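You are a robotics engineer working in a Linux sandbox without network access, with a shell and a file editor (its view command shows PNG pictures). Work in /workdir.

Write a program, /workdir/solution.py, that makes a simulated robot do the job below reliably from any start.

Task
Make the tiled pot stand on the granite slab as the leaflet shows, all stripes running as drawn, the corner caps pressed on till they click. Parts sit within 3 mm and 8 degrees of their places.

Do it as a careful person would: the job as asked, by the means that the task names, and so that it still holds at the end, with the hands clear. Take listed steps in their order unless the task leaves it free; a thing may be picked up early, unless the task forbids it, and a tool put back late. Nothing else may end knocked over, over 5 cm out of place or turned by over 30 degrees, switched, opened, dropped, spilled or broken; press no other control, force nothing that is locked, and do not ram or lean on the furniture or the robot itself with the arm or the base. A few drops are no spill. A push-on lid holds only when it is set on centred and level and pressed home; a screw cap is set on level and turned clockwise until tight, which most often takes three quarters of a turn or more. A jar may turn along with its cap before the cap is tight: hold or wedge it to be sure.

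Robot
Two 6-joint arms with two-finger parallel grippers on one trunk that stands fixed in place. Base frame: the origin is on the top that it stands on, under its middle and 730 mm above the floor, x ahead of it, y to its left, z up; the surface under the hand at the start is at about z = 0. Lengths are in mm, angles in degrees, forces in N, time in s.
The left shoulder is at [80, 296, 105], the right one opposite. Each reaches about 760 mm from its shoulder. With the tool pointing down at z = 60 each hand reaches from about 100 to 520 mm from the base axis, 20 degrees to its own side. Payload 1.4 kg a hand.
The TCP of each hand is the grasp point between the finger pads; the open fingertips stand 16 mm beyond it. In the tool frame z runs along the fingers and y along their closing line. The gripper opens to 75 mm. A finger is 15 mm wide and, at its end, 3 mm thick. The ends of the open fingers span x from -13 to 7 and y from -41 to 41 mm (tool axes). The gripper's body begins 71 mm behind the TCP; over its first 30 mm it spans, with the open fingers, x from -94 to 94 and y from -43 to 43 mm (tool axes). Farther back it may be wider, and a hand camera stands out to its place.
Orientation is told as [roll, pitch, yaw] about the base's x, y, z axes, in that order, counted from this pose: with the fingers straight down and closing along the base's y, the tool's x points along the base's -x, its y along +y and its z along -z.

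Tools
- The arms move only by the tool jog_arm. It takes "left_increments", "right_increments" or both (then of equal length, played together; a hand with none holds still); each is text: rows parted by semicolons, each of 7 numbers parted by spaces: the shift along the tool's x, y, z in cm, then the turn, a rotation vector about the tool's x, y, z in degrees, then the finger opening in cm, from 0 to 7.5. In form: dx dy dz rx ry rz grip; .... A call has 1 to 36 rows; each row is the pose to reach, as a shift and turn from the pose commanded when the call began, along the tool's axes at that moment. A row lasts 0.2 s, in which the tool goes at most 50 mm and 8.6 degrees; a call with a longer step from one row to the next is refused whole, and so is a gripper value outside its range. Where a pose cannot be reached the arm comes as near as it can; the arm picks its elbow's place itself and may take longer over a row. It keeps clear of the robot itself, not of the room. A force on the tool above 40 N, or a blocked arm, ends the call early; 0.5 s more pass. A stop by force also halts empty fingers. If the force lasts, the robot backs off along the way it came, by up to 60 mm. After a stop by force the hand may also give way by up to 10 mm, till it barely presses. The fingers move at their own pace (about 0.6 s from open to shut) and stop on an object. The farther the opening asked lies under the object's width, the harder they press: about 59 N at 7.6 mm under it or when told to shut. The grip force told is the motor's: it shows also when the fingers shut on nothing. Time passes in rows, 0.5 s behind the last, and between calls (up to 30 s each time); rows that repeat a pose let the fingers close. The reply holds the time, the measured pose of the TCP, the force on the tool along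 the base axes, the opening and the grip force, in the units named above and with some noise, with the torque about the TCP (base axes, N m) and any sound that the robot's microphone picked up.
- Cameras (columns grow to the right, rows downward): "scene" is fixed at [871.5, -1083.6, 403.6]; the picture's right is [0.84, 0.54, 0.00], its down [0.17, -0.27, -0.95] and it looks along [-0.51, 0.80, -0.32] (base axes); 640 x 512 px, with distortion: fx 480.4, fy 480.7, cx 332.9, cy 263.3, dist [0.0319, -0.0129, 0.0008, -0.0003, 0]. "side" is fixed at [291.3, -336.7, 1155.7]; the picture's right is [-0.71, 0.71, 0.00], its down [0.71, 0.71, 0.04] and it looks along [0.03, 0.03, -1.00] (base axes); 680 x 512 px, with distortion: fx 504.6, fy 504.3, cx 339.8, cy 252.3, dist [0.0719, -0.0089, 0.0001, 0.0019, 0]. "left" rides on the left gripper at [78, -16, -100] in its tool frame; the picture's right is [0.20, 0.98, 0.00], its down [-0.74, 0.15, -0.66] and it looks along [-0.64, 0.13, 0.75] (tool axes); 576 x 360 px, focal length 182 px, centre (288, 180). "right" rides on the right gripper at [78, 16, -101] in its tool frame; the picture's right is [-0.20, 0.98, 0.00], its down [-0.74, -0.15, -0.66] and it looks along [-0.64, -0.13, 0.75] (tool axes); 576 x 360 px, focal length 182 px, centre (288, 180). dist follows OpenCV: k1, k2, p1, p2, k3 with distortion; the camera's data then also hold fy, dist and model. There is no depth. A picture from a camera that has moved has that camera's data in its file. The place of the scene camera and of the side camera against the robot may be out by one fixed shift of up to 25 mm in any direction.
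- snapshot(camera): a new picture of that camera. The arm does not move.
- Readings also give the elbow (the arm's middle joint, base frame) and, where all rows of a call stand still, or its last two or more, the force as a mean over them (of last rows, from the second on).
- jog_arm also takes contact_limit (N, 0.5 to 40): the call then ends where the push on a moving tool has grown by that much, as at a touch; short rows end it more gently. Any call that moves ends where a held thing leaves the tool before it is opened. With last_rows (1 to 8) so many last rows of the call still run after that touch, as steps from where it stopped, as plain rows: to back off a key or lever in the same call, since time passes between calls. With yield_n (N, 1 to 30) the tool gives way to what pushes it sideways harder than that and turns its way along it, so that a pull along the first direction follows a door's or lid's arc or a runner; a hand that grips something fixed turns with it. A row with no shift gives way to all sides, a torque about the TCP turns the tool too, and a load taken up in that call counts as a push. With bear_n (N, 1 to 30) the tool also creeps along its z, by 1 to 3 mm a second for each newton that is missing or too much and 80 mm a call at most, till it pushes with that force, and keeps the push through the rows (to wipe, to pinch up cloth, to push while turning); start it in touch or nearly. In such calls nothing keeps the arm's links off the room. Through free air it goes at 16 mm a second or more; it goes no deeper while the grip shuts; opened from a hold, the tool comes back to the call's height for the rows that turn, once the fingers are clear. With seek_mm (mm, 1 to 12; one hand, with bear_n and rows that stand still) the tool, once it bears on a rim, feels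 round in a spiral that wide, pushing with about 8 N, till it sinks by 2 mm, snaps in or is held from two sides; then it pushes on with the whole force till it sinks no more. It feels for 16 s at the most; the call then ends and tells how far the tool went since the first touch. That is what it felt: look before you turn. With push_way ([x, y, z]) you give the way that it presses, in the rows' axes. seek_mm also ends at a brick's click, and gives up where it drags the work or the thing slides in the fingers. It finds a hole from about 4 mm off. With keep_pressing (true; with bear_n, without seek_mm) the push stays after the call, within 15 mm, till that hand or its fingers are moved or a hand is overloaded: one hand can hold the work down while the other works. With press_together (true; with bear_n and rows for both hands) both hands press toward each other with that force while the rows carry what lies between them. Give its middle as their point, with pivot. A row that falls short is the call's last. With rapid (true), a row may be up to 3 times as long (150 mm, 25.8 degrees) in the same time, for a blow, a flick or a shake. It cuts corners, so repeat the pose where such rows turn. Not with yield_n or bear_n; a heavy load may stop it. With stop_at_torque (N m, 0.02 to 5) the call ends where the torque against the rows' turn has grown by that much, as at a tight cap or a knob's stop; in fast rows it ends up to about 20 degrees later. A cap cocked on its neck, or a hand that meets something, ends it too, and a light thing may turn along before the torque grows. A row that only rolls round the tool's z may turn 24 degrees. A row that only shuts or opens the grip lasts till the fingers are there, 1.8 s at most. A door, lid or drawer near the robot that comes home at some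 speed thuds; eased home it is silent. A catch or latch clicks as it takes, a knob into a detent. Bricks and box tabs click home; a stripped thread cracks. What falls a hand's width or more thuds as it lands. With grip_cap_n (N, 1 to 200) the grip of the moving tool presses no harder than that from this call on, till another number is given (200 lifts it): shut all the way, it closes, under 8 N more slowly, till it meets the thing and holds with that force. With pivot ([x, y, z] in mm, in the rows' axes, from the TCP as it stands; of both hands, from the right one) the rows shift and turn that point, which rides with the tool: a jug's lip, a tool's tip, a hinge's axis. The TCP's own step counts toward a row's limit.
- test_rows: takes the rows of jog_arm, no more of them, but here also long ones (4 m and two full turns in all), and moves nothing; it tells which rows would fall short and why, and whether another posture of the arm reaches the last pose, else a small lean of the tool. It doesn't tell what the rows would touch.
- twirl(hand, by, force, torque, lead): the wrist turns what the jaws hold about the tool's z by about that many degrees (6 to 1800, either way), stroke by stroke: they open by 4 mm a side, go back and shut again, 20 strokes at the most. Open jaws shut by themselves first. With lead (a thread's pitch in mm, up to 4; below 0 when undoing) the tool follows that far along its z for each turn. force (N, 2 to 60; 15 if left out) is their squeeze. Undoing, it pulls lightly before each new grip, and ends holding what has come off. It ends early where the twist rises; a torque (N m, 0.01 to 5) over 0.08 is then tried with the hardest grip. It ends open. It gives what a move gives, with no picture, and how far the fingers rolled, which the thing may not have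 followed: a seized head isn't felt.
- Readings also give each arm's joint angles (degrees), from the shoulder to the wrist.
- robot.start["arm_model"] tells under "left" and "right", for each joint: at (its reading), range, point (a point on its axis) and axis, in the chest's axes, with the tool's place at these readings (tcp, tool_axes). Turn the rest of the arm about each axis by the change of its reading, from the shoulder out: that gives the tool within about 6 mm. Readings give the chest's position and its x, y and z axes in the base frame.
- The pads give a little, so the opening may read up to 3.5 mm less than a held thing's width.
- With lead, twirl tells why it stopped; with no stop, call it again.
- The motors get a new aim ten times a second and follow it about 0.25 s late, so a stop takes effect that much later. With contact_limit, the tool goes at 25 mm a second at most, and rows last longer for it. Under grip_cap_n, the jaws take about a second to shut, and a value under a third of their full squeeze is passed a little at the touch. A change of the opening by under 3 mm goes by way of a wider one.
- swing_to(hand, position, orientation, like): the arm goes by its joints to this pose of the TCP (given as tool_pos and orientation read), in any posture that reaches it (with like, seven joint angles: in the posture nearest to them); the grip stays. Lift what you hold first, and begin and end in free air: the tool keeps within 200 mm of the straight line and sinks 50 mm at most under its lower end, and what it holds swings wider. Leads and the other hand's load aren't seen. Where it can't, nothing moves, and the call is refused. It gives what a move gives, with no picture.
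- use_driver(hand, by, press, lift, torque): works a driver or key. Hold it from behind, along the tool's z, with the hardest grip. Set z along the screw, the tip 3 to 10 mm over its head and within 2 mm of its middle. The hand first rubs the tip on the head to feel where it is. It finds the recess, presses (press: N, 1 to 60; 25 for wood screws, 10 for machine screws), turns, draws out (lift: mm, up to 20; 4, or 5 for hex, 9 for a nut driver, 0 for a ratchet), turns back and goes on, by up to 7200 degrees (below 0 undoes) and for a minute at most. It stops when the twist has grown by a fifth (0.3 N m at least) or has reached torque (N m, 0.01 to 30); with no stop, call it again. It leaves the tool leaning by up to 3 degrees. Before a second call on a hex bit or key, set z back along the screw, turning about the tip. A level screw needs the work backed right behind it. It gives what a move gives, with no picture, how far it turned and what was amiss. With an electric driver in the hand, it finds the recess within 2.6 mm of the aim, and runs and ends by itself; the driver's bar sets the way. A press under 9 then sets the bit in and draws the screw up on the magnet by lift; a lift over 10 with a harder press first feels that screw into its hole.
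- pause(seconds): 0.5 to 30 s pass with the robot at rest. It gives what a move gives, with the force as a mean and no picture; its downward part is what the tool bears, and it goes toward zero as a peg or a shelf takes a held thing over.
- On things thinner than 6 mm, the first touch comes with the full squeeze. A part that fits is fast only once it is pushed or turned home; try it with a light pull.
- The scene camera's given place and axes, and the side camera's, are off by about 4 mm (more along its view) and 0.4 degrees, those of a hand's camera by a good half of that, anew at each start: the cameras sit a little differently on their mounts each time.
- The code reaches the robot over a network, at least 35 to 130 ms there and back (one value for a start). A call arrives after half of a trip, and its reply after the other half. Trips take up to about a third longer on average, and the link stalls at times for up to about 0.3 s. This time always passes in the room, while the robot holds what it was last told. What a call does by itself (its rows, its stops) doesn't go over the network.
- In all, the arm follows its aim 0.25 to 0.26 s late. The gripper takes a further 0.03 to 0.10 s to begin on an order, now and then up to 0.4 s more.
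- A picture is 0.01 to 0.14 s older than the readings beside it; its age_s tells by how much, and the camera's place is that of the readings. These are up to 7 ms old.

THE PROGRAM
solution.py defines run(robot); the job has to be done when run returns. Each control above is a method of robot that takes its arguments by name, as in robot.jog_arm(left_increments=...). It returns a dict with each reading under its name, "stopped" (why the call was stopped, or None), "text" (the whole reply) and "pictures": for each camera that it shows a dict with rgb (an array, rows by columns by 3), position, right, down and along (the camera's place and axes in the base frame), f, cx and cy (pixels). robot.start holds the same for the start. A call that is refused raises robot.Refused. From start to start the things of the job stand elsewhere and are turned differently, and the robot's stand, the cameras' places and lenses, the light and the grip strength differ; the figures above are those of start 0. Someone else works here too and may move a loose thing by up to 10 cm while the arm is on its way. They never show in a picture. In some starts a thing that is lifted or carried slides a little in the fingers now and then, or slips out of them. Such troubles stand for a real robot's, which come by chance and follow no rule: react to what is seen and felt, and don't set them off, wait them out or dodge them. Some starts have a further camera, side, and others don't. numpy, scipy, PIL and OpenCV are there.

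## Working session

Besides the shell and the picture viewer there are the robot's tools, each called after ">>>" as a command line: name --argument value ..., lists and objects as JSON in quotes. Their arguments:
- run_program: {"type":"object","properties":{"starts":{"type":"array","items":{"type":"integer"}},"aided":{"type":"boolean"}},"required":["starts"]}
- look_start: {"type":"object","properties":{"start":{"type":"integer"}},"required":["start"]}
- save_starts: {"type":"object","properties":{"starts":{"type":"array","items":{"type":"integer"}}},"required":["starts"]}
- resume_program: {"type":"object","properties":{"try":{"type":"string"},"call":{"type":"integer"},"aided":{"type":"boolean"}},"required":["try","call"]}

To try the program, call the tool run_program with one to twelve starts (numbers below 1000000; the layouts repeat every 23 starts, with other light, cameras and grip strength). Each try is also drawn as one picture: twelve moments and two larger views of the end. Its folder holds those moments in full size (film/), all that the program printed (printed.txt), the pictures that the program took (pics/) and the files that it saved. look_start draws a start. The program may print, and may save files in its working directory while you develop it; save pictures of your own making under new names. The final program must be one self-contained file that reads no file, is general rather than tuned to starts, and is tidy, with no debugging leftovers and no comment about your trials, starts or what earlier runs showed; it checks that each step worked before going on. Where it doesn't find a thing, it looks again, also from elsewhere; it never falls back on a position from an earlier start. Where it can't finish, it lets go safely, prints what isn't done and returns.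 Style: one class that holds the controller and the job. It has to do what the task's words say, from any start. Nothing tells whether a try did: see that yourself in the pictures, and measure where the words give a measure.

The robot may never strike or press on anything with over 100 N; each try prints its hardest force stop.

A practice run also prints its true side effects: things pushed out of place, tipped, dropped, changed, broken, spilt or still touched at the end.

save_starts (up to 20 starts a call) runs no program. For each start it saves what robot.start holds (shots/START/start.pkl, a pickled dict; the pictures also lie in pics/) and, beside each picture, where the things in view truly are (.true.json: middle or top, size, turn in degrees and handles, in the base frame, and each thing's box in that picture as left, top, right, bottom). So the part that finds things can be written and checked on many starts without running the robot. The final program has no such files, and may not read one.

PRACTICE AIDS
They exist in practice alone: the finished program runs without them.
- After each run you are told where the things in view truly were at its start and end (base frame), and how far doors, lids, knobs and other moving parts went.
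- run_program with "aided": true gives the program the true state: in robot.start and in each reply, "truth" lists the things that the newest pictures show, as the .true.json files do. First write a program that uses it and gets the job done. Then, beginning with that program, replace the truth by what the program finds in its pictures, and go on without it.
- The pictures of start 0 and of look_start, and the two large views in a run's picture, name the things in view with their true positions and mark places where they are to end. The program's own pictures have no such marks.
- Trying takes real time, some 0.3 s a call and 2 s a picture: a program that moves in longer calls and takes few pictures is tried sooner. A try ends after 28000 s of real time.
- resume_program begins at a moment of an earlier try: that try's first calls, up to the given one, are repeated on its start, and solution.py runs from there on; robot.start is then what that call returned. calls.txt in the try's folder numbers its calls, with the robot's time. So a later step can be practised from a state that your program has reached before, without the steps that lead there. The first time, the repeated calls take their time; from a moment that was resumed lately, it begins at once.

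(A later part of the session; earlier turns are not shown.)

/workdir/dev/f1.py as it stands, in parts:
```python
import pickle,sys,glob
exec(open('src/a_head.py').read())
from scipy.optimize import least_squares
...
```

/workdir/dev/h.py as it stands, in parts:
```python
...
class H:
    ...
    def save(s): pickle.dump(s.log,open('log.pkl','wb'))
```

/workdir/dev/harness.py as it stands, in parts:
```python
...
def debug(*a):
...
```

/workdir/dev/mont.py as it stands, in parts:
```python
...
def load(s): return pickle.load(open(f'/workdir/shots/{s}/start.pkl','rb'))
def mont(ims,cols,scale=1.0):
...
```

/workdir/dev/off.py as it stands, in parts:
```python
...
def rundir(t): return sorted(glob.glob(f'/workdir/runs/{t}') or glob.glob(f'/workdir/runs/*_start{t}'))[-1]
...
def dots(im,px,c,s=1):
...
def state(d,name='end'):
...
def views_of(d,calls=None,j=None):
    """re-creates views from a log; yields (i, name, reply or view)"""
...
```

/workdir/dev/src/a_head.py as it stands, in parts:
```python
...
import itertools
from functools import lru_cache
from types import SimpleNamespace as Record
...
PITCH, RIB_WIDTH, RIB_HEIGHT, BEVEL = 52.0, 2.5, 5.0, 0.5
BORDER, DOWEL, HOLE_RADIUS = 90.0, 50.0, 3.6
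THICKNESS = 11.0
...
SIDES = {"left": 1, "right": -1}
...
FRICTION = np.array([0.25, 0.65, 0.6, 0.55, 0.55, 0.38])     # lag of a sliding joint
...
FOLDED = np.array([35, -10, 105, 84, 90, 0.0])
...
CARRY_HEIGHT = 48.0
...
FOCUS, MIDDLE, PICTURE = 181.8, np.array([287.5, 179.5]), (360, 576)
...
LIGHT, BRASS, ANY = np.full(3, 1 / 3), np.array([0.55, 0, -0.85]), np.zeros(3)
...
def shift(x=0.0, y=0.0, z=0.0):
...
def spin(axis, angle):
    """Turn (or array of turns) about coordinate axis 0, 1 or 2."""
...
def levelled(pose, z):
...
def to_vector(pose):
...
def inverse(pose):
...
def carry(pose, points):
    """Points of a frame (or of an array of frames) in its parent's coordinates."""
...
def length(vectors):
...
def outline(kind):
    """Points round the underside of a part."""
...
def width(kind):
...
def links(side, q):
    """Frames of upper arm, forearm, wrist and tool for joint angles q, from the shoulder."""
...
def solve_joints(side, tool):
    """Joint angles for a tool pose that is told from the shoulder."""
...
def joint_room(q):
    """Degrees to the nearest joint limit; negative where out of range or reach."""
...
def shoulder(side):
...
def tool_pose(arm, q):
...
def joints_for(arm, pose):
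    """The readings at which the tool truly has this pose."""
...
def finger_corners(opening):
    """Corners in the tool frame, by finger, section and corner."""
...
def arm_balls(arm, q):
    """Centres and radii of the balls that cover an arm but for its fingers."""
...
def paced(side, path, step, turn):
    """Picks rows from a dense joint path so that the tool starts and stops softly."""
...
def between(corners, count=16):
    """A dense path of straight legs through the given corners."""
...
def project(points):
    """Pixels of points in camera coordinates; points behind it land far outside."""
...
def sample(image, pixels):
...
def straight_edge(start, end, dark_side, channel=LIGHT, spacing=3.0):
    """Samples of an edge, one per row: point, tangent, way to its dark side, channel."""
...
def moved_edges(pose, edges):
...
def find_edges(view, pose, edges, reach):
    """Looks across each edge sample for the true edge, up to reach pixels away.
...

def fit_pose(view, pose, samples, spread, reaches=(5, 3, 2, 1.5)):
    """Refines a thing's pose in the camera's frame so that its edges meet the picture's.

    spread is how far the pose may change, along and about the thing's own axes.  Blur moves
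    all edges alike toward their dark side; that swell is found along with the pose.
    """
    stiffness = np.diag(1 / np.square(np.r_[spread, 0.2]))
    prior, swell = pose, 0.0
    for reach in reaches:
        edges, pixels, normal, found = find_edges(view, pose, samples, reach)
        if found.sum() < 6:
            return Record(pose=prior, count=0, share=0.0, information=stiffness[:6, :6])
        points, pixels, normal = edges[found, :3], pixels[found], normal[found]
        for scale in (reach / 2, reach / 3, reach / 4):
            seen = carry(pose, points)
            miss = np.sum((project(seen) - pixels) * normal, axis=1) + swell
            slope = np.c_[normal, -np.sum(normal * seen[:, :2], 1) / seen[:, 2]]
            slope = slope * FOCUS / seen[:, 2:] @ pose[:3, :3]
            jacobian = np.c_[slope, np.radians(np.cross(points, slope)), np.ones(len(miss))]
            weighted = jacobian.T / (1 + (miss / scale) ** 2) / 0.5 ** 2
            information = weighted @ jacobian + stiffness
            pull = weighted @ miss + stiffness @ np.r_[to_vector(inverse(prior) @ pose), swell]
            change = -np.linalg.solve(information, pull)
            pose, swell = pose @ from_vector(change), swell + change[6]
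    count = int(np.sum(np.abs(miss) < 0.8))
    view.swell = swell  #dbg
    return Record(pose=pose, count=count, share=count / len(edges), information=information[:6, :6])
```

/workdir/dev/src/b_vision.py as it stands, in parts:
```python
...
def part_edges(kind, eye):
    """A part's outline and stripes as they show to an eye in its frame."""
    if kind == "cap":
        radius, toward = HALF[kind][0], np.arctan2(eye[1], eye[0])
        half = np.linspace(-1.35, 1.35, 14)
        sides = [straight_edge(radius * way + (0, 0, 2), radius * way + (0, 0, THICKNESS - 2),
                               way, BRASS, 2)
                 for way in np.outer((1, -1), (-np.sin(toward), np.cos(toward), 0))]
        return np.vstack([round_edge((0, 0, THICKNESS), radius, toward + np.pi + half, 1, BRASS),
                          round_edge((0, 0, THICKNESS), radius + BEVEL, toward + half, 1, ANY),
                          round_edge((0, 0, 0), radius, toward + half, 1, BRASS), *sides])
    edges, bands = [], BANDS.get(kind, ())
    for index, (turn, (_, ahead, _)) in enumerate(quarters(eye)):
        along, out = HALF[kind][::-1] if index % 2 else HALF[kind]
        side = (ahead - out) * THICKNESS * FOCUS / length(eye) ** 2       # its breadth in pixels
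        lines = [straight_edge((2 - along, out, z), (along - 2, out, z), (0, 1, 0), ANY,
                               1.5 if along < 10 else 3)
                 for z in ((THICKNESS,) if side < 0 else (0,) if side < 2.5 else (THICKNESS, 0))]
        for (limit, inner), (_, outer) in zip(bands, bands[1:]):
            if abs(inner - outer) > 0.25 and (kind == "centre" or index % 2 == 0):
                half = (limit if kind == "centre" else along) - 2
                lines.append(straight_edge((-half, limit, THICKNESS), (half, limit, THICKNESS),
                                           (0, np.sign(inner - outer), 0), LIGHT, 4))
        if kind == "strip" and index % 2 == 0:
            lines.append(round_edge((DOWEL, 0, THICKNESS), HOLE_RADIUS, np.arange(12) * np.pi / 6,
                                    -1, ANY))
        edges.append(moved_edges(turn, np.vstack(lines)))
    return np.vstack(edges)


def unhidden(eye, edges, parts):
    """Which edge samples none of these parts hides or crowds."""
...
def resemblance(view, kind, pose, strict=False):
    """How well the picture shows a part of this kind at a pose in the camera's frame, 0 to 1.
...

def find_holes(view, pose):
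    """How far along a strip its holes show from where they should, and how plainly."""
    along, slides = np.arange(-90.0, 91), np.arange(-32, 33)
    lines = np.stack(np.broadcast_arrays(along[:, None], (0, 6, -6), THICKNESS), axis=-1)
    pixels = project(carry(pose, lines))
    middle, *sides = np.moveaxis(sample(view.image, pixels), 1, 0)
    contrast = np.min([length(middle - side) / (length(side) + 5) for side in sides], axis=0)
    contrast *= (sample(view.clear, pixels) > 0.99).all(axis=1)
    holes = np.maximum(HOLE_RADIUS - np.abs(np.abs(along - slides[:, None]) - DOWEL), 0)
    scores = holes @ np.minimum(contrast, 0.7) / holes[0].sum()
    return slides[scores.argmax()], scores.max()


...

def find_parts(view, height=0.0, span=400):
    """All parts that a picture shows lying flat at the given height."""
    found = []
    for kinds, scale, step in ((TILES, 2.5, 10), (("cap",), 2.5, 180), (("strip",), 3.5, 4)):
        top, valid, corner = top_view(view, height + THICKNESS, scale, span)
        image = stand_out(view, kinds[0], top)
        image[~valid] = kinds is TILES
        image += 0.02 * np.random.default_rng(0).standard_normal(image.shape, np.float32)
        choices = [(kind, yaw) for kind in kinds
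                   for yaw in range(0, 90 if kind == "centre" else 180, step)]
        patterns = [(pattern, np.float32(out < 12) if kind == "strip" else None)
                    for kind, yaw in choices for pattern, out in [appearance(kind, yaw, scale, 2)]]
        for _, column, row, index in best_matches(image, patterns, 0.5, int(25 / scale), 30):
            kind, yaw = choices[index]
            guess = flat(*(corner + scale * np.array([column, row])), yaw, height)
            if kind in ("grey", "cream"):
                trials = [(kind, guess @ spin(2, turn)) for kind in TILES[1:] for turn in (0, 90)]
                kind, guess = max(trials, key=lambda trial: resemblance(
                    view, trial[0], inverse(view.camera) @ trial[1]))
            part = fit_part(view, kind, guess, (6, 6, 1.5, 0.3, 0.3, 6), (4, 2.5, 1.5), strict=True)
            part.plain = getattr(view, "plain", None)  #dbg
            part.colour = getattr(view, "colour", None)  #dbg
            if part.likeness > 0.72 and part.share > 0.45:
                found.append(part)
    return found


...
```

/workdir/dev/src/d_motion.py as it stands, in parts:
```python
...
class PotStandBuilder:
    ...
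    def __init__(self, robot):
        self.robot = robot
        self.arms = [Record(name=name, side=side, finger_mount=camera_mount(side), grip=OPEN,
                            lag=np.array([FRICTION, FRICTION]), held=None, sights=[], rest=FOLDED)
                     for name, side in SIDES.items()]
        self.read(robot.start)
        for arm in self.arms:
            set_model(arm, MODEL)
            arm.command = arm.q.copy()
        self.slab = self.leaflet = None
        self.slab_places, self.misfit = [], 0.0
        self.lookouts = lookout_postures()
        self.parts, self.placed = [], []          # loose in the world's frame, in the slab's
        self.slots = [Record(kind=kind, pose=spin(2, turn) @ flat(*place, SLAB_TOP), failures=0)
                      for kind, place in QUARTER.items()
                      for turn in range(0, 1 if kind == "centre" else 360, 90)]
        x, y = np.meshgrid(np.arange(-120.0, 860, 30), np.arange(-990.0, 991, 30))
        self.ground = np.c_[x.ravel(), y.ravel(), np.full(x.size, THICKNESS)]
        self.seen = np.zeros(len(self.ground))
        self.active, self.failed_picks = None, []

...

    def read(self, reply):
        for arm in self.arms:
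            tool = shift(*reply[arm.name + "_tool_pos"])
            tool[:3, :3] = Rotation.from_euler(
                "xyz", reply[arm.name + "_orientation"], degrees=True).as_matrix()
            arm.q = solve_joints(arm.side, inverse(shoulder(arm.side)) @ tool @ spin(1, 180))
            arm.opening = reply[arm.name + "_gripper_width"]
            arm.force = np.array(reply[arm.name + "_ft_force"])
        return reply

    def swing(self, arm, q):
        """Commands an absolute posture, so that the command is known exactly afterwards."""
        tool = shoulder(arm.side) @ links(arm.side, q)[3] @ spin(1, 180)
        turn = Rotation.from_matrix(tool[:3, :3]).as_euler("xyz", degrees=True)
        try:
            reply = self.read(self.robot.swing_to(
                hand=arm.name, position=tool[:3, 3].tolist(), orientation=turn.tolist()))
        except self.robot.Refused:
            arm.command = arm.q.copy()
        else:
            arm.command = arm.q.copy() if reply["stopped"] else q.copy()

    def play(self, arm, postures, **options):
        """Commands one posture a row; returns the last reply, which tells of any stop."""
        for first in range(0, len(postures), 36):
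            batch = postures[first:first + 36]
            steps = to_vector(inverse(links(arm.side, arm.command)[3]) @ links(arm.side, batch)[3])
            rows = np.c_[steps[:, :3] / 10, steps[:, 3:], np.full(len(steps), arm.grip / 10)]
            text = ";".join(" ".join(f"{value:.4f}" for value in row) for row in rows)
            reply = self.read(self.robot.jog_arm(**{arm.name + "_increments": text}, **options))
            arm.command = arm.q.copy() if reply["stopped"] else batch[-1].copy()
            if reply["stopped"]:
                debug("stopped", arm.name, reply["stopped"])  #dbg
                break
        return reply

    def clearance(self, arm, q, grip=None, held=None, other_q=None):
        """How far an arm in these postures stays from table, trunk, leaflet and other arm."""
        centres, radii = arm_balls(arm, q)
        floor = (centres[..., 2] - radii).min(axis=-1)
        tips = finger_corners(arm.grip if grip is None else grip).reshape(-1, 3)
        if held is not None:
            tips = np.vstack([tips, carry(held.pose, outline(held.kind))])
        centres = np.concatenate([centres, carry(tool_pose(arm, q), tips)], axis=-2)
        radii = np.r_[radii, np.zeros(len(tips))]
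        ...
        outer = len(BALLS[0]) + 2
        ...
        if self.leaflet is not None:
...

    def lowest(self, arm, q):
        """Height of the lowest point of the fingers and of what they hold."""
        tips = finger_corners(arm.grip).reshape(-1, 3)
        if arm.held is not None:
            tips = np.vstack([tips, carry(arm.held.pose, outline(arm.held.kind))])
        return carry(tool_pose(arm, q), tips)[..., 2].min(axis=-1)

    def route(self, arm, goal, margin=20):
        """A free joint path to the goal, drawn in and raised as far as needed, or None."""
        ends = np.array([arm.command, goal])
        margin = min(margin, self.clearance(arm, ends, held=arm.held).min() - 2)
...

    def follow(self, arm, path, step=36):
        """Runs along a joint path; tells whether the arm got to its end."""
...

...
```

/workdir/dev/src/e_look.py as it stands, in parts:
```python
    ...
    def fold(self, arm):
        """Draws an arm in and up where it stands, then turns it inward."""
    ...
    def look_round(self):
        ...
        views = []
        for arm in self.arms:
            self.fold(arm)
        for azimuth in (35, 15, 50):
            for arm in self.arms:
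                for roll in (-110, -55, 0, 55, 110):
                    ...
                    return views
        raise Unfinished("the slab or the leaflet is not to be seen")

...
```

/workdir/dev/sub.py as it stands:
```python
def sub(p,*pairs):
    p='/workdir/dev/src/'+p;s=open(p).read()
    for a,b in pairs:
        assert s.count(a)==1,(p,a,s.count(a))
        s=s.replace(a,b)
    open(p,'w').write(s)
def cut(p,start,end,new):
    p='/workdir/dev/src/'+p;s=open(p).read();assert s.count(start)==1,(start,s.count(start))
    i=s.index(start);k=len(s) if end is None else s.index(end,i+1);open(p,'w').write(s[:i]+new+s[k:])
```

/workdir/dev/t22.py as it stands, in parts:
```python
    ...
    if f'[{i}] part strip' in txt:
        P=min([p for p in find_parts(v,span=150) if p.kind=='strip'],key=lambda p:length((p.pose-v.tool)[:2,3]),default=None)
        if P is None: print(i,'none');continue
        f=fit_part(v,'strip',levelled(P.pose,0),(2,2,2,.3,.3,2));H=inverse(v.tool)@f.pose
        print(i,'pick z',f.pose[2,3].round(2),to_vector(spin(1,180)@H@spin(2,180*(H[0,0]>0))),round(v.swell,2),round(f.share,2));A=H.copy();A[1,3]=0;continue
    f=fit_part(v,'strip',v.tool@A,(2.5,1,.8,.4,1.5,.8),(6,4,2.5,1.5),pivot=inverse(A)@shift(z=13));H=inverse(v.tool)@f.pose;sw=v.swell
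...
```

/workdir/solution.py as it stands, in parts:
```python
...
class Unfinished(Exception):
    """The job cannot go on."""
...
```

View /workdir/dev/a.png

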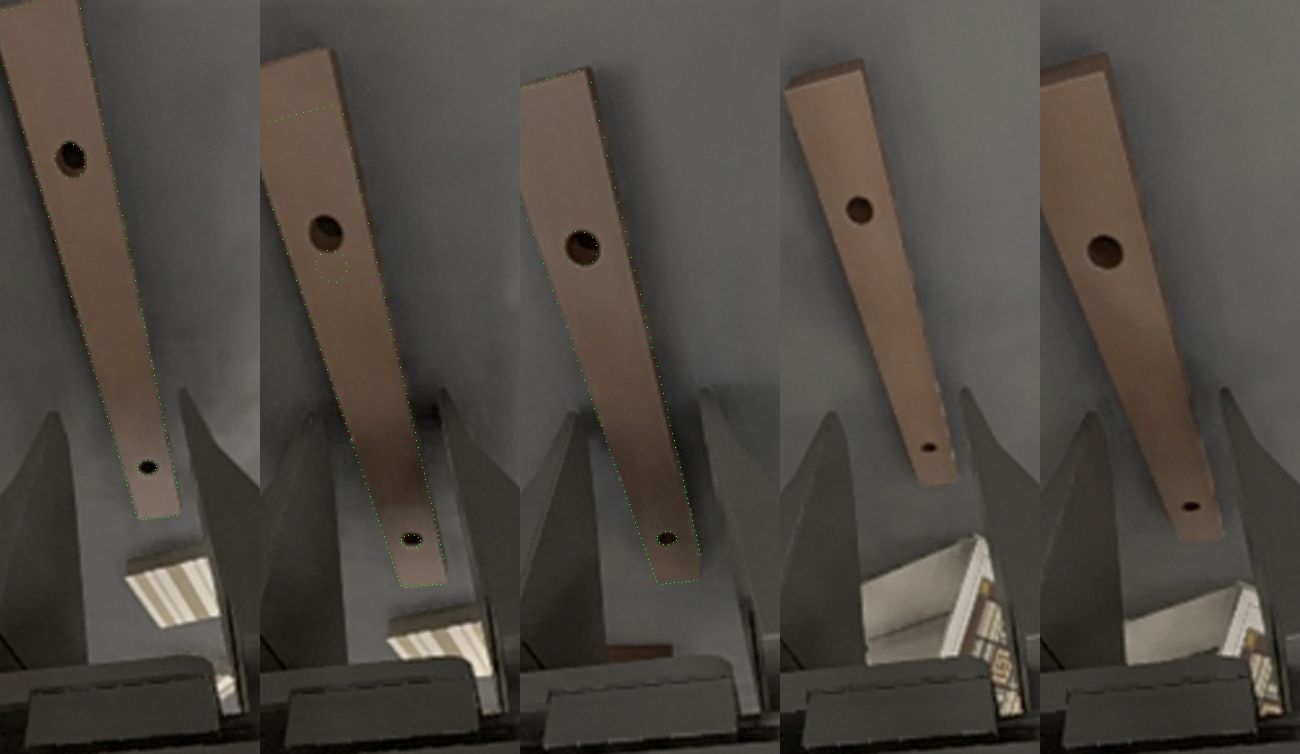

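```bash
cd /workdir/dev; python3 - <<'E'
from sub import *
sub('a_head.py',('def fit_pose(view, pose, samples, spread, reaches=(5, 3, 2, 1.5)):','def fit_pose(view, prior, samples, spread, reaches=(5, 3, 2, 1.5), start=None):'),
('    prior, swell = pose, 0.0\n','    pose, swell = prior if start is None else start, 0.0\n'))
cut('b_vision.py','def find_holes(','def find_parts(','''def match_holes(view, pose):
    """A strip's pose in the camera's frame, moved so that its holes meet the picture's; or None."""
    along = np.arange(-86.0, 87)
    lines = np.stack(np.broadcast_arrays(along[:, None], (0, 6, -6), THICKNESS), axis=-1)
    pixels = project(carry(pose, lines))
    middle, *sides = np.moveaxis(sample(view.image, pixels), 1, 0)
    contrast = np.min([length(middle - side) / (length(side) + 5) for side in sides], axis=0)
    contrast *= (sample(view.clear, pixels) > 0.99).all(axis=1)
    plain = np.convolve(np.minimum(contrast, 0.4), np.array([1, 2, 2, 2, 2, 2, 1]) / 12, "same")
    peaks = {place: np.argmax(plain * (np.abs(along - place) < 33)) for place in (DOWEL, -DOWEL)}
    view.plain = [round(plain[p], 2) for p in peaks.values()]  #dbg
    holes = {place: along[peak] for place, peak in peaks.items() if plain[peak] > 0.15}
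    if not holes:
        return None
    top = pose @ shift(x=np.mean([seen - place for place, seen in holes.items()]), z=THICKNESS)
    if len(holes) == 2:
        top[:3, 3] *= 2 * DOWEL / (holes[DOWEL] - holes[-DOWEL])
    return top @ shift(z=-THICKNESS)


def fit_part(view, kind, guess, spread, reaches=(5, 3, 2, 1.5), others=(), strict=False,
             pivot=np.eye(4)):
    """Refines a part's world pose; the result tells how well the picture bears it out.

    spread counts along and about the axes of the pivot, a pose in the part's frame.
    """
    edges = part_edges(kind, (inverse(guess) @ view.camera)[:3, 3])
    edges = edges[unhidden(view.camera[:3, 3], moved_edges(guess, edges), others)]
    edges, prior = moved_edges(inverse(pivot), edges), inverse(view.camera) @ guess @ pivot
    fit, holed = fit_pose(view, prior, edges, spread, reaches), True
    if kind == "strip":
        start = match_holes(view, fit.pose @ inverse(pivot))
        holed = start is not None
        if holed:
            fit = max(fit_pose(view, prior, edges, spread, (3, 2, 1.5), start @ pivot), fit,
                      key=lambda fit: fit.count)
    pose = fit.pose @ inverse(pivot)
    return Record(kind=kind, pose=view.camera @ pose, share=fit.share, count=fit.count,
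                  likeness=holed * resemblance(view, kind, pose, strict),
                  sharpness=FOCUS / length(pose[:3, 3]))


''')
sub('b_vision.py',('''        lines = [straight_edge((2 - along, out, z), (along - 2, out, z), (0, 1, 0), ANY,
                               1.5 if along < 10 else 3)
''','''        y = out - BEVEL / 2
        lines = [straight_edge((2 - along, y, z), (along - 2, y, z), (0, 1, 0), ANY,
                               1.5 if along < 10 else 4)
'''),('np.arange(12) * np.pi / 6,\n                                    -1, ANY))','np.arange(18) * np.pi / 9,\n                                    -1, ANY))'))
E
sed -i 's/span=150/span=230/; s/A\[1,3\]=0;continue/A[1,3]=0;A=A@spin(0,np.degrees(np.arctan2(A[1,2],A[1,1])));continue/' t22.py; python3 t22.py | awk 'NR%2==0 || /pick/'
sed -i 's/j=state(rundir(f.007_start{s}.));T=/j=state(rundir(f"007_start{s}"));T=/' t9.py; python3 t9.py 2>&1 | tail -20
```

```text
264 pick z -0.13 [-13.39  -1.31 -54.     0.29  -1.87  -0.34] -0.06 1.0
266 pick z 0.1 [-29.93   0.34 -21.18   0.74   0.4    0.32] -0.11 0.82
268 pick z -0.08 [-29.03   2.75 -19.51   1.54   1.63  -0.31] -0.18 0.91
271 pick z -0.16 [-12.29   1.23 -44.49   0.26  -0.01  -0.25] -0.05 1.0
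273 pick z 0.25 [ -7.21   0.83 -16.18   1.    -0.47   0.38] -0.41 0.81
275 pick z 0.53 [ -3.45   0.77 -16.36   1.96   0.58  -0.29] 0.06 0.8
277 pick z 0.11 [ -3.76  -0.59 -17.05   2.21  -0.12  -0.05] -0.51 0.81
279 pick z 0.4 [ -3.59   1.52 -16.81   2.62   0.37  -0.04] -0.23 0.69
283 [ -3.88  -0.09 -15.99   0.09   1.24  -0.14] 0.95 0.09 on slab [-159.64  -91.37   17.67] 2.6 0.94 -1.8
287 [ -3.82   0.08 -15.79   0.09   1.34  -0.11] 0.95 0.17 on slab [-88.99   0.08  13.54] 1.9 0.84 -0.1
291 [ -3.76   0.02 -15.88   0.05   0.87  -0.09] 0.96 0.1 on slab [-88.47   3.36   9.68] 5.2 0.84 12.7
295 [ -3.82   0.12 -15.87   0.05   1.    -0.04] 1.0 0.1 on slab [-90.57   1.42   8.26] 5.8 0.87 2.9
299 [ -3.89  -0.07 -16.12  -0.03   1.29  -0.16] 0.99 0.07 on slab [-91.     1.69   8.92] 5.4 0.89 3.7
303 [ -3.8    0.15 -15.95   0.1    1.     0.01] 0.92 0.15 on slab [-90.11   0.52   5.22] 5.3 0.88 11.1
307 [ -3.76   0.1  -15.66   0.02   0.57  -0.07] 0.9 0.06 on slab [-89.72   0.28   8.25] 5.8 0.85 0.3
314 pick z -0.37 [ 14.91  -6.21 -49.08  -0.15  -0.03  -1.78] 0.07 0.99
316 pick z -0.59 [  5.23  -1.2  -23.65  -0.02   1.47   0.16] 0.02 0.96
318 pick z 0.01 [ -0.69  -1.24 -18.49   1.26   1.9   -0.52] 0.03 0.81
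323 [ -0.87  -0.63 -18.29 179.86  -6.3    0.98] 0.3 0.09 on slab [  6.93 -91.31  21.58] 177.8 0.89 -0.2
327 [ -0.36   0.12 -18.16 179.84  -0.23  -4.35] 0.38 0.07 on slab [  1.71 -88.58   2.63] 174.9 0.9 0.9
331 [-30.85  -0.06 -17.84 179.9   -0.14  -3.97] 0.38 0.24 on slab [-27.24 -88.54   4.82] 173.9 0.93 1.8
335 [  -0.48    0.15  -18.52 -179.95    0.16    3.44] 0.36 -0.04 on slab [  0.96 -88.21   1.89] 173.9 0.91 2.3
339 [-29.16   0.11 -17.93 179.83  -0.14  -5.74] 0.36 0.01 on slab [-28.93 -88.09   6.03] 173.2 0.91 -0.6
343 [  -0.65    0.15  -18.46 -179.95    0.38    3.19] 0.4 -0.03 on slab [ -0.75 -88.16   5.39] 173.7 0.89 0.6
347 [ -30.22    0.08  -18.3  -179.85    0.48    4.19] 0.35 0.11 on slab [-29.7  -88.34   1.44] 173.3 0.93 12.3
355 pick z -0.98 [ -1.67  -0.36 -61.31   0.81  11.17   0.39] 0.14 0.9
357 pick z 1.56 [ -3.12  -1.37 -23.31   1.02  12.66  -0.71] 0.15 0.91
359 pick z -1.24 [ -2.22  -0.39 -24.87   1.3   11.53   0.23] 0.1 0.87
361 pick z -1.78 [ -0.74  -2.92 -24.     1.01  11.05   0.49] 0.11 0.84
366 [ -0.26  -0.7  -23.39   0.34  11.22   0.41] 0.83 0.54 on slab [ 0.91 89.18 28.69] 0.6 0.73 0.0
370 [ -0.03  -0.79 -23.77   0.4    9.86   0.29] 0.74 0.47 on slab [ 3.27 89.8  -0.46] 7.0 0.8 8.3
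374 [ -0.12  -0.78 -23.95   0.33  10.37   0.19] 0.75 0.49 on slab [ 4.44 89.32  4.19] 7.2 0.77 -0.5
378 [  0.    -0.89 -23.7    0.36   9.95   0.12] 0.74 0.48 on slab [ 3.64 89.71  4.56] 7.2 0.76 1.0
382 [ -0.18  -0.67 -23.93   0.31  10.59   0.38] 0.75 0.49 on slab [ 3.98 89.94 -0.72] 7.2 0.8 10.4
386 [ -0.1   -0.82 -23.84   0.32  10.47   0.01] 0.79 0.52 on slab [ 4.85 89.49  3.52] 6.8 0.78 3.0
1.4367253326234364
cap good 49 bad 48 missed sharp [0.72 0.7  0.54 0.38 0.28 0.26 0.25 0.25 0.25 0.24 0.21 0.19]
  good 2/50/98 [0.31 0.78 0.68 0.35 0.32 1.2 ] [2.78 1.   0.9  0.51 0.54 1.57] [6.74 1.   1.   0.84 0.65 2.52]
  bad [13.87  0.74  0.7   0.37  0.29  1.32] [62.46  1.    0.95  0.49  0.55  1.63] [135.53   1.     1.     0.73   0.66   2.68]
strip good 32 bad 18 missed sharp [0.4  0.3  0.3  0.29 0.29 0.28 0.27 0.27 0.27 0.27 0.26 0.25]
  good 2/50/98 [0.37 0.87 0.59 0.41 0.09 0.94] [1.51 1.   0.97 0.53 0.2  1.09] [5.41 1.   1.   0.84 0.26 1.41]
  bad [19.03  0.75  0.47  0.42  0.07  0.53] [77.25  0.89  0.62  0.55  0.15  0.99] [137.     1.     0.93   1.04   0.28   1.41]
centre good 21 bad 0 missed sharp [0.29 0.27 0.24 0.21 0.2  0.16 0.14 0.14 0.13 0.13 0.11 0.11]
  good 2/50/98 [1.   0.83 0.85 0.47 0.1  1.98] [2.55 0.89 0.99 0.61 0.18 2.2 ] [5.64 0.92 1.   0.85 0.21 2.51]
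grey good 65 bad 1 missed sharp [0.31 0.31 0.29 0.29 0.28 0.27 0.27 0.27 0.27 0.26 0.26 0.23]
  good 2/50/98 [ 0.54  0.86  0.61  0.37 -0.03  1.82] [2.59 0.95 0.87 0.51 0.03 2.25] [9.93 0.99 1.   0.82 0.05 2.86]
  bad [2.94 0.78 0.61 0.43 0.04 2.19] [2.94 0.78 0.61 0.43 0.04 2.19] [2.94 0.78 0.61 0.43 0.04 2.19]
cream good 82 bad 3 missed sharp [0.36 0.33 0.29 0.27 0.27 0.26 0.25 0.24 0.23 0.23 0.23 0.23]
  good 2/50/98 [1.35 0.78 0.76 0.34 0.   2.23] [4.2  0.93 0.98 0.51 0.07 2.79] [8.44 0.98 1.   0.7  0.1  3.28]
  bad [13.06  0.78  0.58  0.36 -0.    2.63] [17.18  0.81  0.75  0.4   0.03  2.94] [19.8   0.94  0.9   0.41  0.05  2.96]
```

```bash
cd /workdir/dev; cat > t23.py <<'E'
from off import *
import off;off.debug=lambda *a:0
d=rundir('008_start2');j=state(d,'recal');ims=[]
for j,i,v in views_of(d,(273,279,357,359,361),j):
    P=min([p for p in find_parts(v,span=230) if p.kind=='strip'],key=lambda p:length((p.pose-v.tool)[:2,3]),default=None)
    s=3;im=cv2.resize(np.uint8(255*(v.image/255)**.7),None,fx=s,fy=s,interpolation=cv2.INTER_CUBIC)
    f=fit_part(v,'strip',levelled(P.pose,0),(2,2,2,.3,.3,2));pose=inverse(v.camera)@f.pose;print(i,P.pose[:3,3],f.pose[:3,3],v.plain,v.swell,f.share)
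    e,px,nr,fd=find_edges(v,pose,part_edges('strip',inverse(pose)[:3,3]),1.5)
    dots(im,project(carry(pose,e[:,:3])),(0,255,0),s);dots(im,px[fd],(255,0,0),s)
    ims.append(im[:int(240*s),int(225*s):int(320*s)])
save('a.png',mont(ims,5))
for r in pickle.load(open('det.pkl','rb')):
    if r[2]=='strip' and r[3]==0: print(r[0],r[1],np.array(r[4:12]),r[12])
E
python3 t23.py
```

```text
273 [ 157.95 -148.6    -0.32] [ 157.88 -148.62    0.25] [np.float64(0.4), np.float64(0.4)] -0.4065362303982226 0.8134328358208955
279 [ 157.58 -148.89    0.68] [ 157.98 -148.77    0.4 ] [np.float64(0.39), np.float64(0.4)] -0.22706977617333535 0.6940298507462687
357 [ 456.02 -395.26    1.54] [ 456.02 -395.27    1.56] [np.float64(0.4), np.float64(0.4)] 0.1526126861195066 0.9104477611940298
359 [ 458.57 -393.35   -1.32] [ 458.55 -393.37   -1.24] [np.float64(0.4), np.float64(0.4)] 0.10056186947350951 0.8731343283582089
361 [ 459.   -393.2    -1.85] [ 458.99 -393.21   -1.78] [np.float64(0.39), np.float64(0.4)] 0.1078915876478417 0.835820895522388
0 42 [  34.76    0.83    0.53    0.45    0.21    0.57  576.76 -388.99] strip
0 54 [ 137.27    0.89    0.75    0.48    0.17    0.74  352.29 -240.2 ] cap
0 54 [ 108.57    0.82    0.67    0.48    0.17    0.75  389.92 -245.5 ] cap
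0 56 [ 136.49    0.89    0.62    0.78    0.14    1.03  353.12 -240.12] cap
0 56 [ 106.24    0.98    0.56    0.75    0.14    1.    397.07 -250.12] cap
0 58 [ 110.66    0.88    0.61    0.68    0.15    0.84  392.64 -251.85] cap
0 60 [  22.04    0.93    0.75    0.43    0.13    1.23  580.59 -401.51] strip
0 60 [  20.45    0.75    0.58    0.54    0.07    1.29  571.92 -271.32] strip
0 60 [ 131.29    0.89    0.51    1.08    0.13    0.87  358.42 -239.02] cap
11 21 [ 79.12   0.87   0.49   0.48   0.13   1.47 345.09  50.81] strip
11 29 [ 22.73   0.77   0.46   0.57   0.17   0.57 356.64  -8.69] strip
11 56 [ 76.84   1.     0.95   0.73   0.15   1.18 297.45  31.94] strip
11 58 [105.7    0.82   0.58   0.97   0.07   1.11 327.28  75.88] strip
11 66 [ 75.89   1.     0.89   0.66   0.24   1.11 298.    31.17] strip
11 68 [ 77.66   1.     0.88   0.83   0.24   0.97 296.46  32.21] strip
13 6 [ 67.2    0.79   0.66   0.45   0.13   1.04 386.97 -44.65] cream
13 31 [  18.3     0.93    0.53    0.42    0.29    0.51  434.85 -285.53] strip
13 42 [  22.99    0.95    0.66    0.49    0.22    0.7   429.56 -282.74] strip
```

View /workdir/dev/a.png

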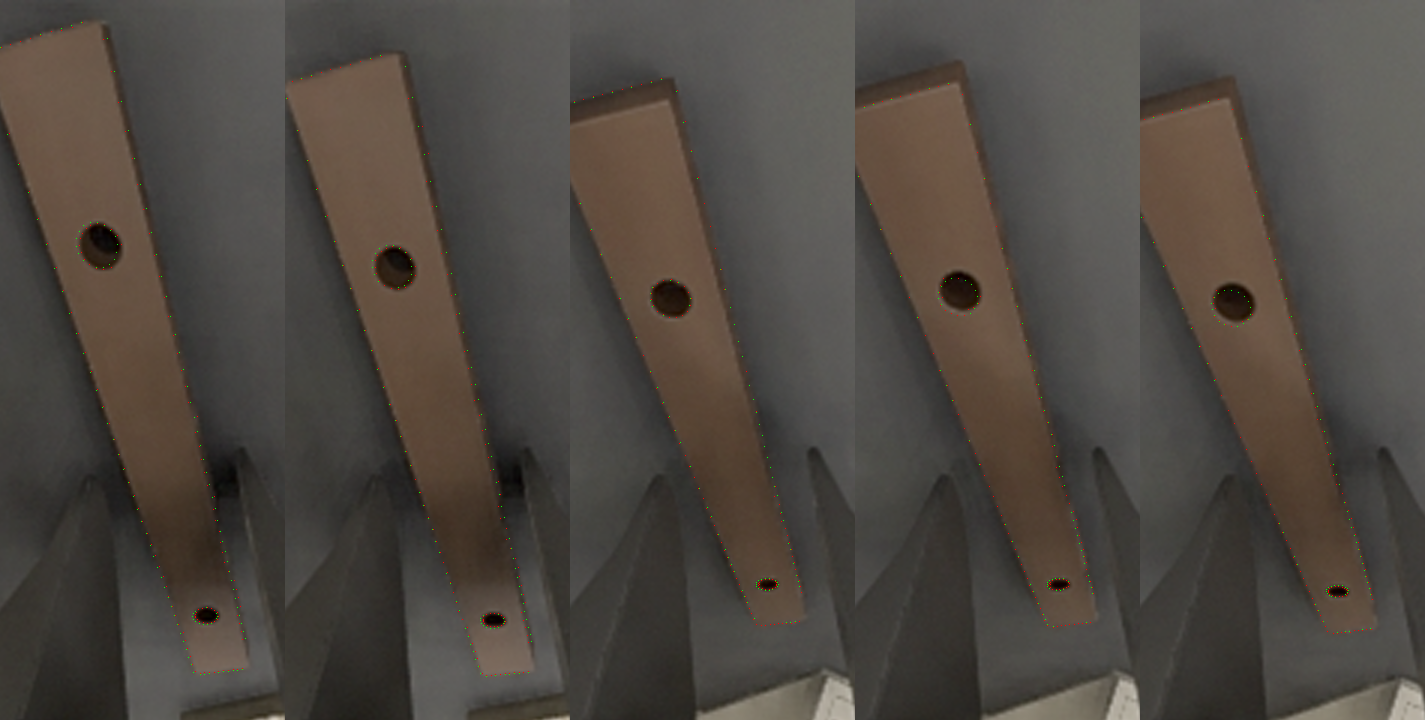

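```bash
cd /workdir/dev; python3 - <<'E'
from sub import *
sub('b_vision.py',('''    plain = np.convolve(np.minimum(contrast, 0.4), np.array([1, 2, 2, 2, 2, 2, 1]) / 12, "same")
    peaks = {place: np.argmax(plain * (np.abs(along - place) < 33)) for place in (DOWEL, -DOWEL)}
    view.plain = [round(plain[p], 2) for p in peaks.values()]  #dbg
    holes = {place: along[peak] for place, peak in peaks.items() if plain[peak] > 0.15}
''','''    contrast = np.minimum(contrast, 0.4)
    plain, holes = np.convolve(contrast, np.ones(7) / 7, "same"), {}
    for place in (DOWEL, -DOWEL):
        peak = np.argmax(plain * (np.abs(along - place) < 33))
        if plain[peak] > 0.14:
            holes[place] = np.average(along, weights=contrast ** 2 * (np.abs(along - along[peak]) < 7))
'''),('edges, spread, (3, 2, 1.5), start @ pivot)','edges, spread, (4, 3, 2, 1.5), start @ pivot)'),
('''            part.plain = getattr(view, "plain", None)  #dbg
''',''))

cut('d_motion.py','    def read(self, reply):','    def clearance(','''    def read(self, reply):
        for arm in self.arms:
            tool = shift(*reply[arm.name + "_tool_pos"])
            tool[:3, :3] = Rotation.from_euler(
                "xyz", reply[arm.name + "_orientation"], degrees=True).as_matrix()
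            arm.q = solve_joints(arm.side, inverse(shoulder(arm.side)) @ tool @ spin(1, 180))
            arm.angles = list(reply[arm.name + "_joint angles"])
            arm.opening = reply[arm.name + "_gripper_width"]
            arm.force = np.array(reply[arm.name + "_ft_force"])
            if arm.held is not None and arm.opening < width(arm.held.kind) - 4.5:
                debug("LOST", arm.held.kind, arm.opening, tool[:3, 3])  #dbg
                self.lost, arm.held = tool_pose(arm, arm.q) @ arm.held.pose, None
        heard = str(reply.get("heard"))
        self.clicks += heard.count("snap") - heard.count("pop")
        if reply.get("heard"): debug("heard", heard, self.clicks)  #dbg
        return reply

    def settle(self, arm):
        """Commands the present posture outright, so that the command is known exactly."""
        arm.command = arm.q.copy()
        tool = shoulder(arm.side) @ links(arm.side, arm.command)[3] @ spin(1, 180)
        turn = Rotation.from_matrix(tool[:3, :3]).as_euler("xyz", degrees=True)
        with suppress(self.robot.Refused):
            reply = self.read(self.robot.swing_to(hand=arm.name, position=tool[:3, 3].tolist(),
                                                  orientation=turn.tolist(), like=arm.angles))
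            arm.unsure = bool(reply["stopped"])

    def play(self, arm, postures, grips=None, **options):
        """Commands one posture a row; tells whether all rows were played without a stop."""
        grips = np.full(len(postures), arm.grip) if grips is None else np.array(grips)
        for first in range(0, len(postures), 36):
            batch = postures[first:first + 36]
            steps = to_vector(inverse(links(arm.side, arm.command)[3]) @ links(arm.side, batch)[3])
            rows = np.c_[steps[:, :3] / 10, steps[:, 3:], grips[first:first + 36] / 10]
            text = ";".join(" ".join(f"{value:.4f}" for value in row) for row in rows)
            try:
                reply = self.read(self.robot.jog_arm(**{arm.name + "_increments": text}, **options))
            except self.robot.Refused:
                return False
            if reply["stopped"] or options or any("out of reach" in key for key in reply):
                debug("stopped", arm.name, reply["stopped"], [k + ":" + str(reply[k]) for k in reply if "reach" in k or "seek" in k])  #dbg
                arm.command, arm.unsure = arm.q.copy(), True
                return False
            arm.command = batch[-1].copy()
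        return True

''')
cut('d_motion.py','    def lowest(','    def route(','''    def lowest(self, arm, q):
        """Height of the lowest point of the arm, the fingers and what they hold."""
        tips = finger_corners(arm.grip).reshape(-1, 3)
        if arm.held is not None:
            tips = np.vstack([tips, carry(arm.held.pose, outline(arm.held.kind))])
        centres, radii = arm_balls(arm, q)
        return np.minimum(carry(tool_pose(arm, q), tips)[..., 2].min(axis=-1),
                          (centres[..., 2] - radii + 8).min(axis=-1))

''')
cut('d_motion.py','    def follow(',None,'''    def follow(self, arm, path):
        """Runs along a joint path; tells whether the arm got to its end."""
        played = self.play(arm, paced(arm.side, path, 36, 7.5))
        miss = to_vector(inverse(tool_pose(arm, arm.q)) @ tool_pose(arm, arm.command))
        if not played or length(miss[:3]) > 20 or length(miss[3:]) > 4:
            debug("follow short", arm.q - path[-1])  #dbg
            arm.unsure = True
            return False
        return True

    def travel(self, arm, goal, margin=20):
        """Moves through free air to a posture; tells whether the arm got there."""
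        self.rise(arm, CARRY_HEIGHT - 6, 8)
        if arm.unsure:
            self.settle(arm)
        path = self.route(arm, goal, margin)
        if path is None: debug("no route", arm.name, arm.command, goal)  #dbg
        return path is not None and self.follow(arm, path)

    def lags(self, arm, way):
        """How far the joints trail their commands while they slide in these ways (+1, -1, 0)."""
        return way * arm.lag[(way < 0).astype(int), np.arange(6)]

    def line(self, arm, start, move, step):
        """Postures that carry the tool along a line, as far as its joints allow, led by their lag."""
        parts = np.linspace(0, 1, int(length(move) / step) + 2)
        path = joints_for(arm, np.array([shift(*part * np.array(move)) @ start for part in parts]))
        path = path[np.cumprod(joint_room(path) > -1.5, dtype=bool)]
        if len(path) < 2:
            return np.zeros((0, 6))
        slope = np.gradient(path, length(move) * parts[1], axis=0)
        return path + self.lags(arm, np.sign(slope) * (np.abs(slope) > 0.015))

    def rise(self, arm, height=CARRY_HEIGHT, slack=1):
        """Lifts straight up till the lowest point of hand and load is at that height."""
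        lift = height - self.lowest(arm, arm.q)
        if lift > slack:
            path = self.line(arm, tool_pose(arm, arm.q), (0, 0, lift), 2.5)
            self.play(arm, np.vstack([arm.q, path[:3], path[4:-1:4], path[-1:]]))

    def descend(self, arm, pose, height, push=0.0):
        """Comes down on a pose with every joint sliding a known way, so that its lag is known.

        The run-up lies height above the pose; the command ends push below it.
        """
        if arm.unsure:
            self.rise(arm)
            self.settle(arm)
        heights = np.r_[np.linspace(height, 0, int(height / 3) + 2), -push]
        path = joints_for(arm, np.array([shift(z=z) @ pose for z in heights]))
        if joint_room(path).min() < -1.5:
            return False
        way = np.where(path[-2] < path[0] - 0.1, -1, 1)
        lag, run_up = self.lags(arm, way), way * np.clip(1.0 - np.abs(path[-2] - path[0]), 0.3, 1)
        tool = tool_pose(arm, arm.q)
        lift = pose[2, 3] + height - tool[2, 3]
        rows = np.vstack([arm.command, *self.line(arm, tool, (0, 0, lift), 5)[:99 * (lift > 3)]])
        lead = paced(arm.side, between([rows[-1], path[0] - run_up - lag]), 12, 5)
        rows = np.vstack([rows[1:], lead, path[0] - run_up + lag, path[0] - run_up / 2 + lag,
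                          path + lag])
        if not self.play(arm, rows):
            return False
        debug("descend", way * (path[-2] - arm.q), arm.lag[(way < 0).astype(int), np.arange(6)], arm.force)  #dbg
        if not push and arm.force[2] < 3.5:
            back = (way < 0).astype(int), np.arange(6)
            arm.lag[back] = np.clip(arm.lag[back] + 0.6 * way * (path[-2] - arm.q), -0.3, 1.3)
        return True

    def set_grip(self, arm, opening):
        """Eases off whatever the arm presses on, then moves the fingers."""
        grips = [arm.grip] * 2 + [opening] * 2
        arm.grip = opening
        self.play(arm, np.array([arm.q] * 4), grips)
''')
sub('d_motion.py',('lag=np.array([FRICTION, FRICTION]), held=None, sights=[], rest=FOLDED)\n                     for name, side in SIDES.items()]\n',
'lag=np.array([FRICTION, FRICTION]), held=None, sights=[], rest=FOLDED,\n                            unsure=True)\n                     for name, side in SIDES.items()]\n        self.clicks = 0                           # caps that have snapped on and stayed on\n        self.lost = None                          # where a part last left the fingers\n'))
sub('a_head.py',('from functools','from contextlib import suppress\nfrom functools'))
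sub('e_look.py',('''        for arm in self.arms:
            self.fold(arm)
''','''        for arm in self.arms:
            self.fold(arm)
            self.settle(arm)
'''),('raise Unfinished(','raise LookupError('))
E
sed -i 's/A=A@spin(0,np.degrees(np.arctan2(A\[1,2\],A\[1,1\])))/A=A@spin(0,np.degrees(np.arctan(A[1,2]\/A[1,1])))/' t22.py; python3 t22.py | awk 'NR%3==0 || /pick/'
```

```text
Traceback (most recent call last):
  File "/workdir/dev/t22.py", line 6, in <module>
    for j,i,v in views_of(d,calls+[int(x) for x in re.findall(r'\[(\d+)\] part strip',txt) if int(x)<390],j):
                 ~~~~~~~~^^^^^^^^^^^^^^^^^^^^^^^^^^^^^^^^^^^^^^^^^^^^^^^^^^^^^^^^^^^^^^^^^^^^^^^^^^^^^^^^^^^
  File "/workdir/dev/off.py", line 54, in views_of
    R=Replay(d);j=j or PotStandBuilder(R);j.robot=R;j.read(R.start)
                                                    ~~~~~~^^^^^^^^^
  File "<string>", line 846, in read
AttributeError: 'PotStandBuilder' object has no attribute 'clicks'
```

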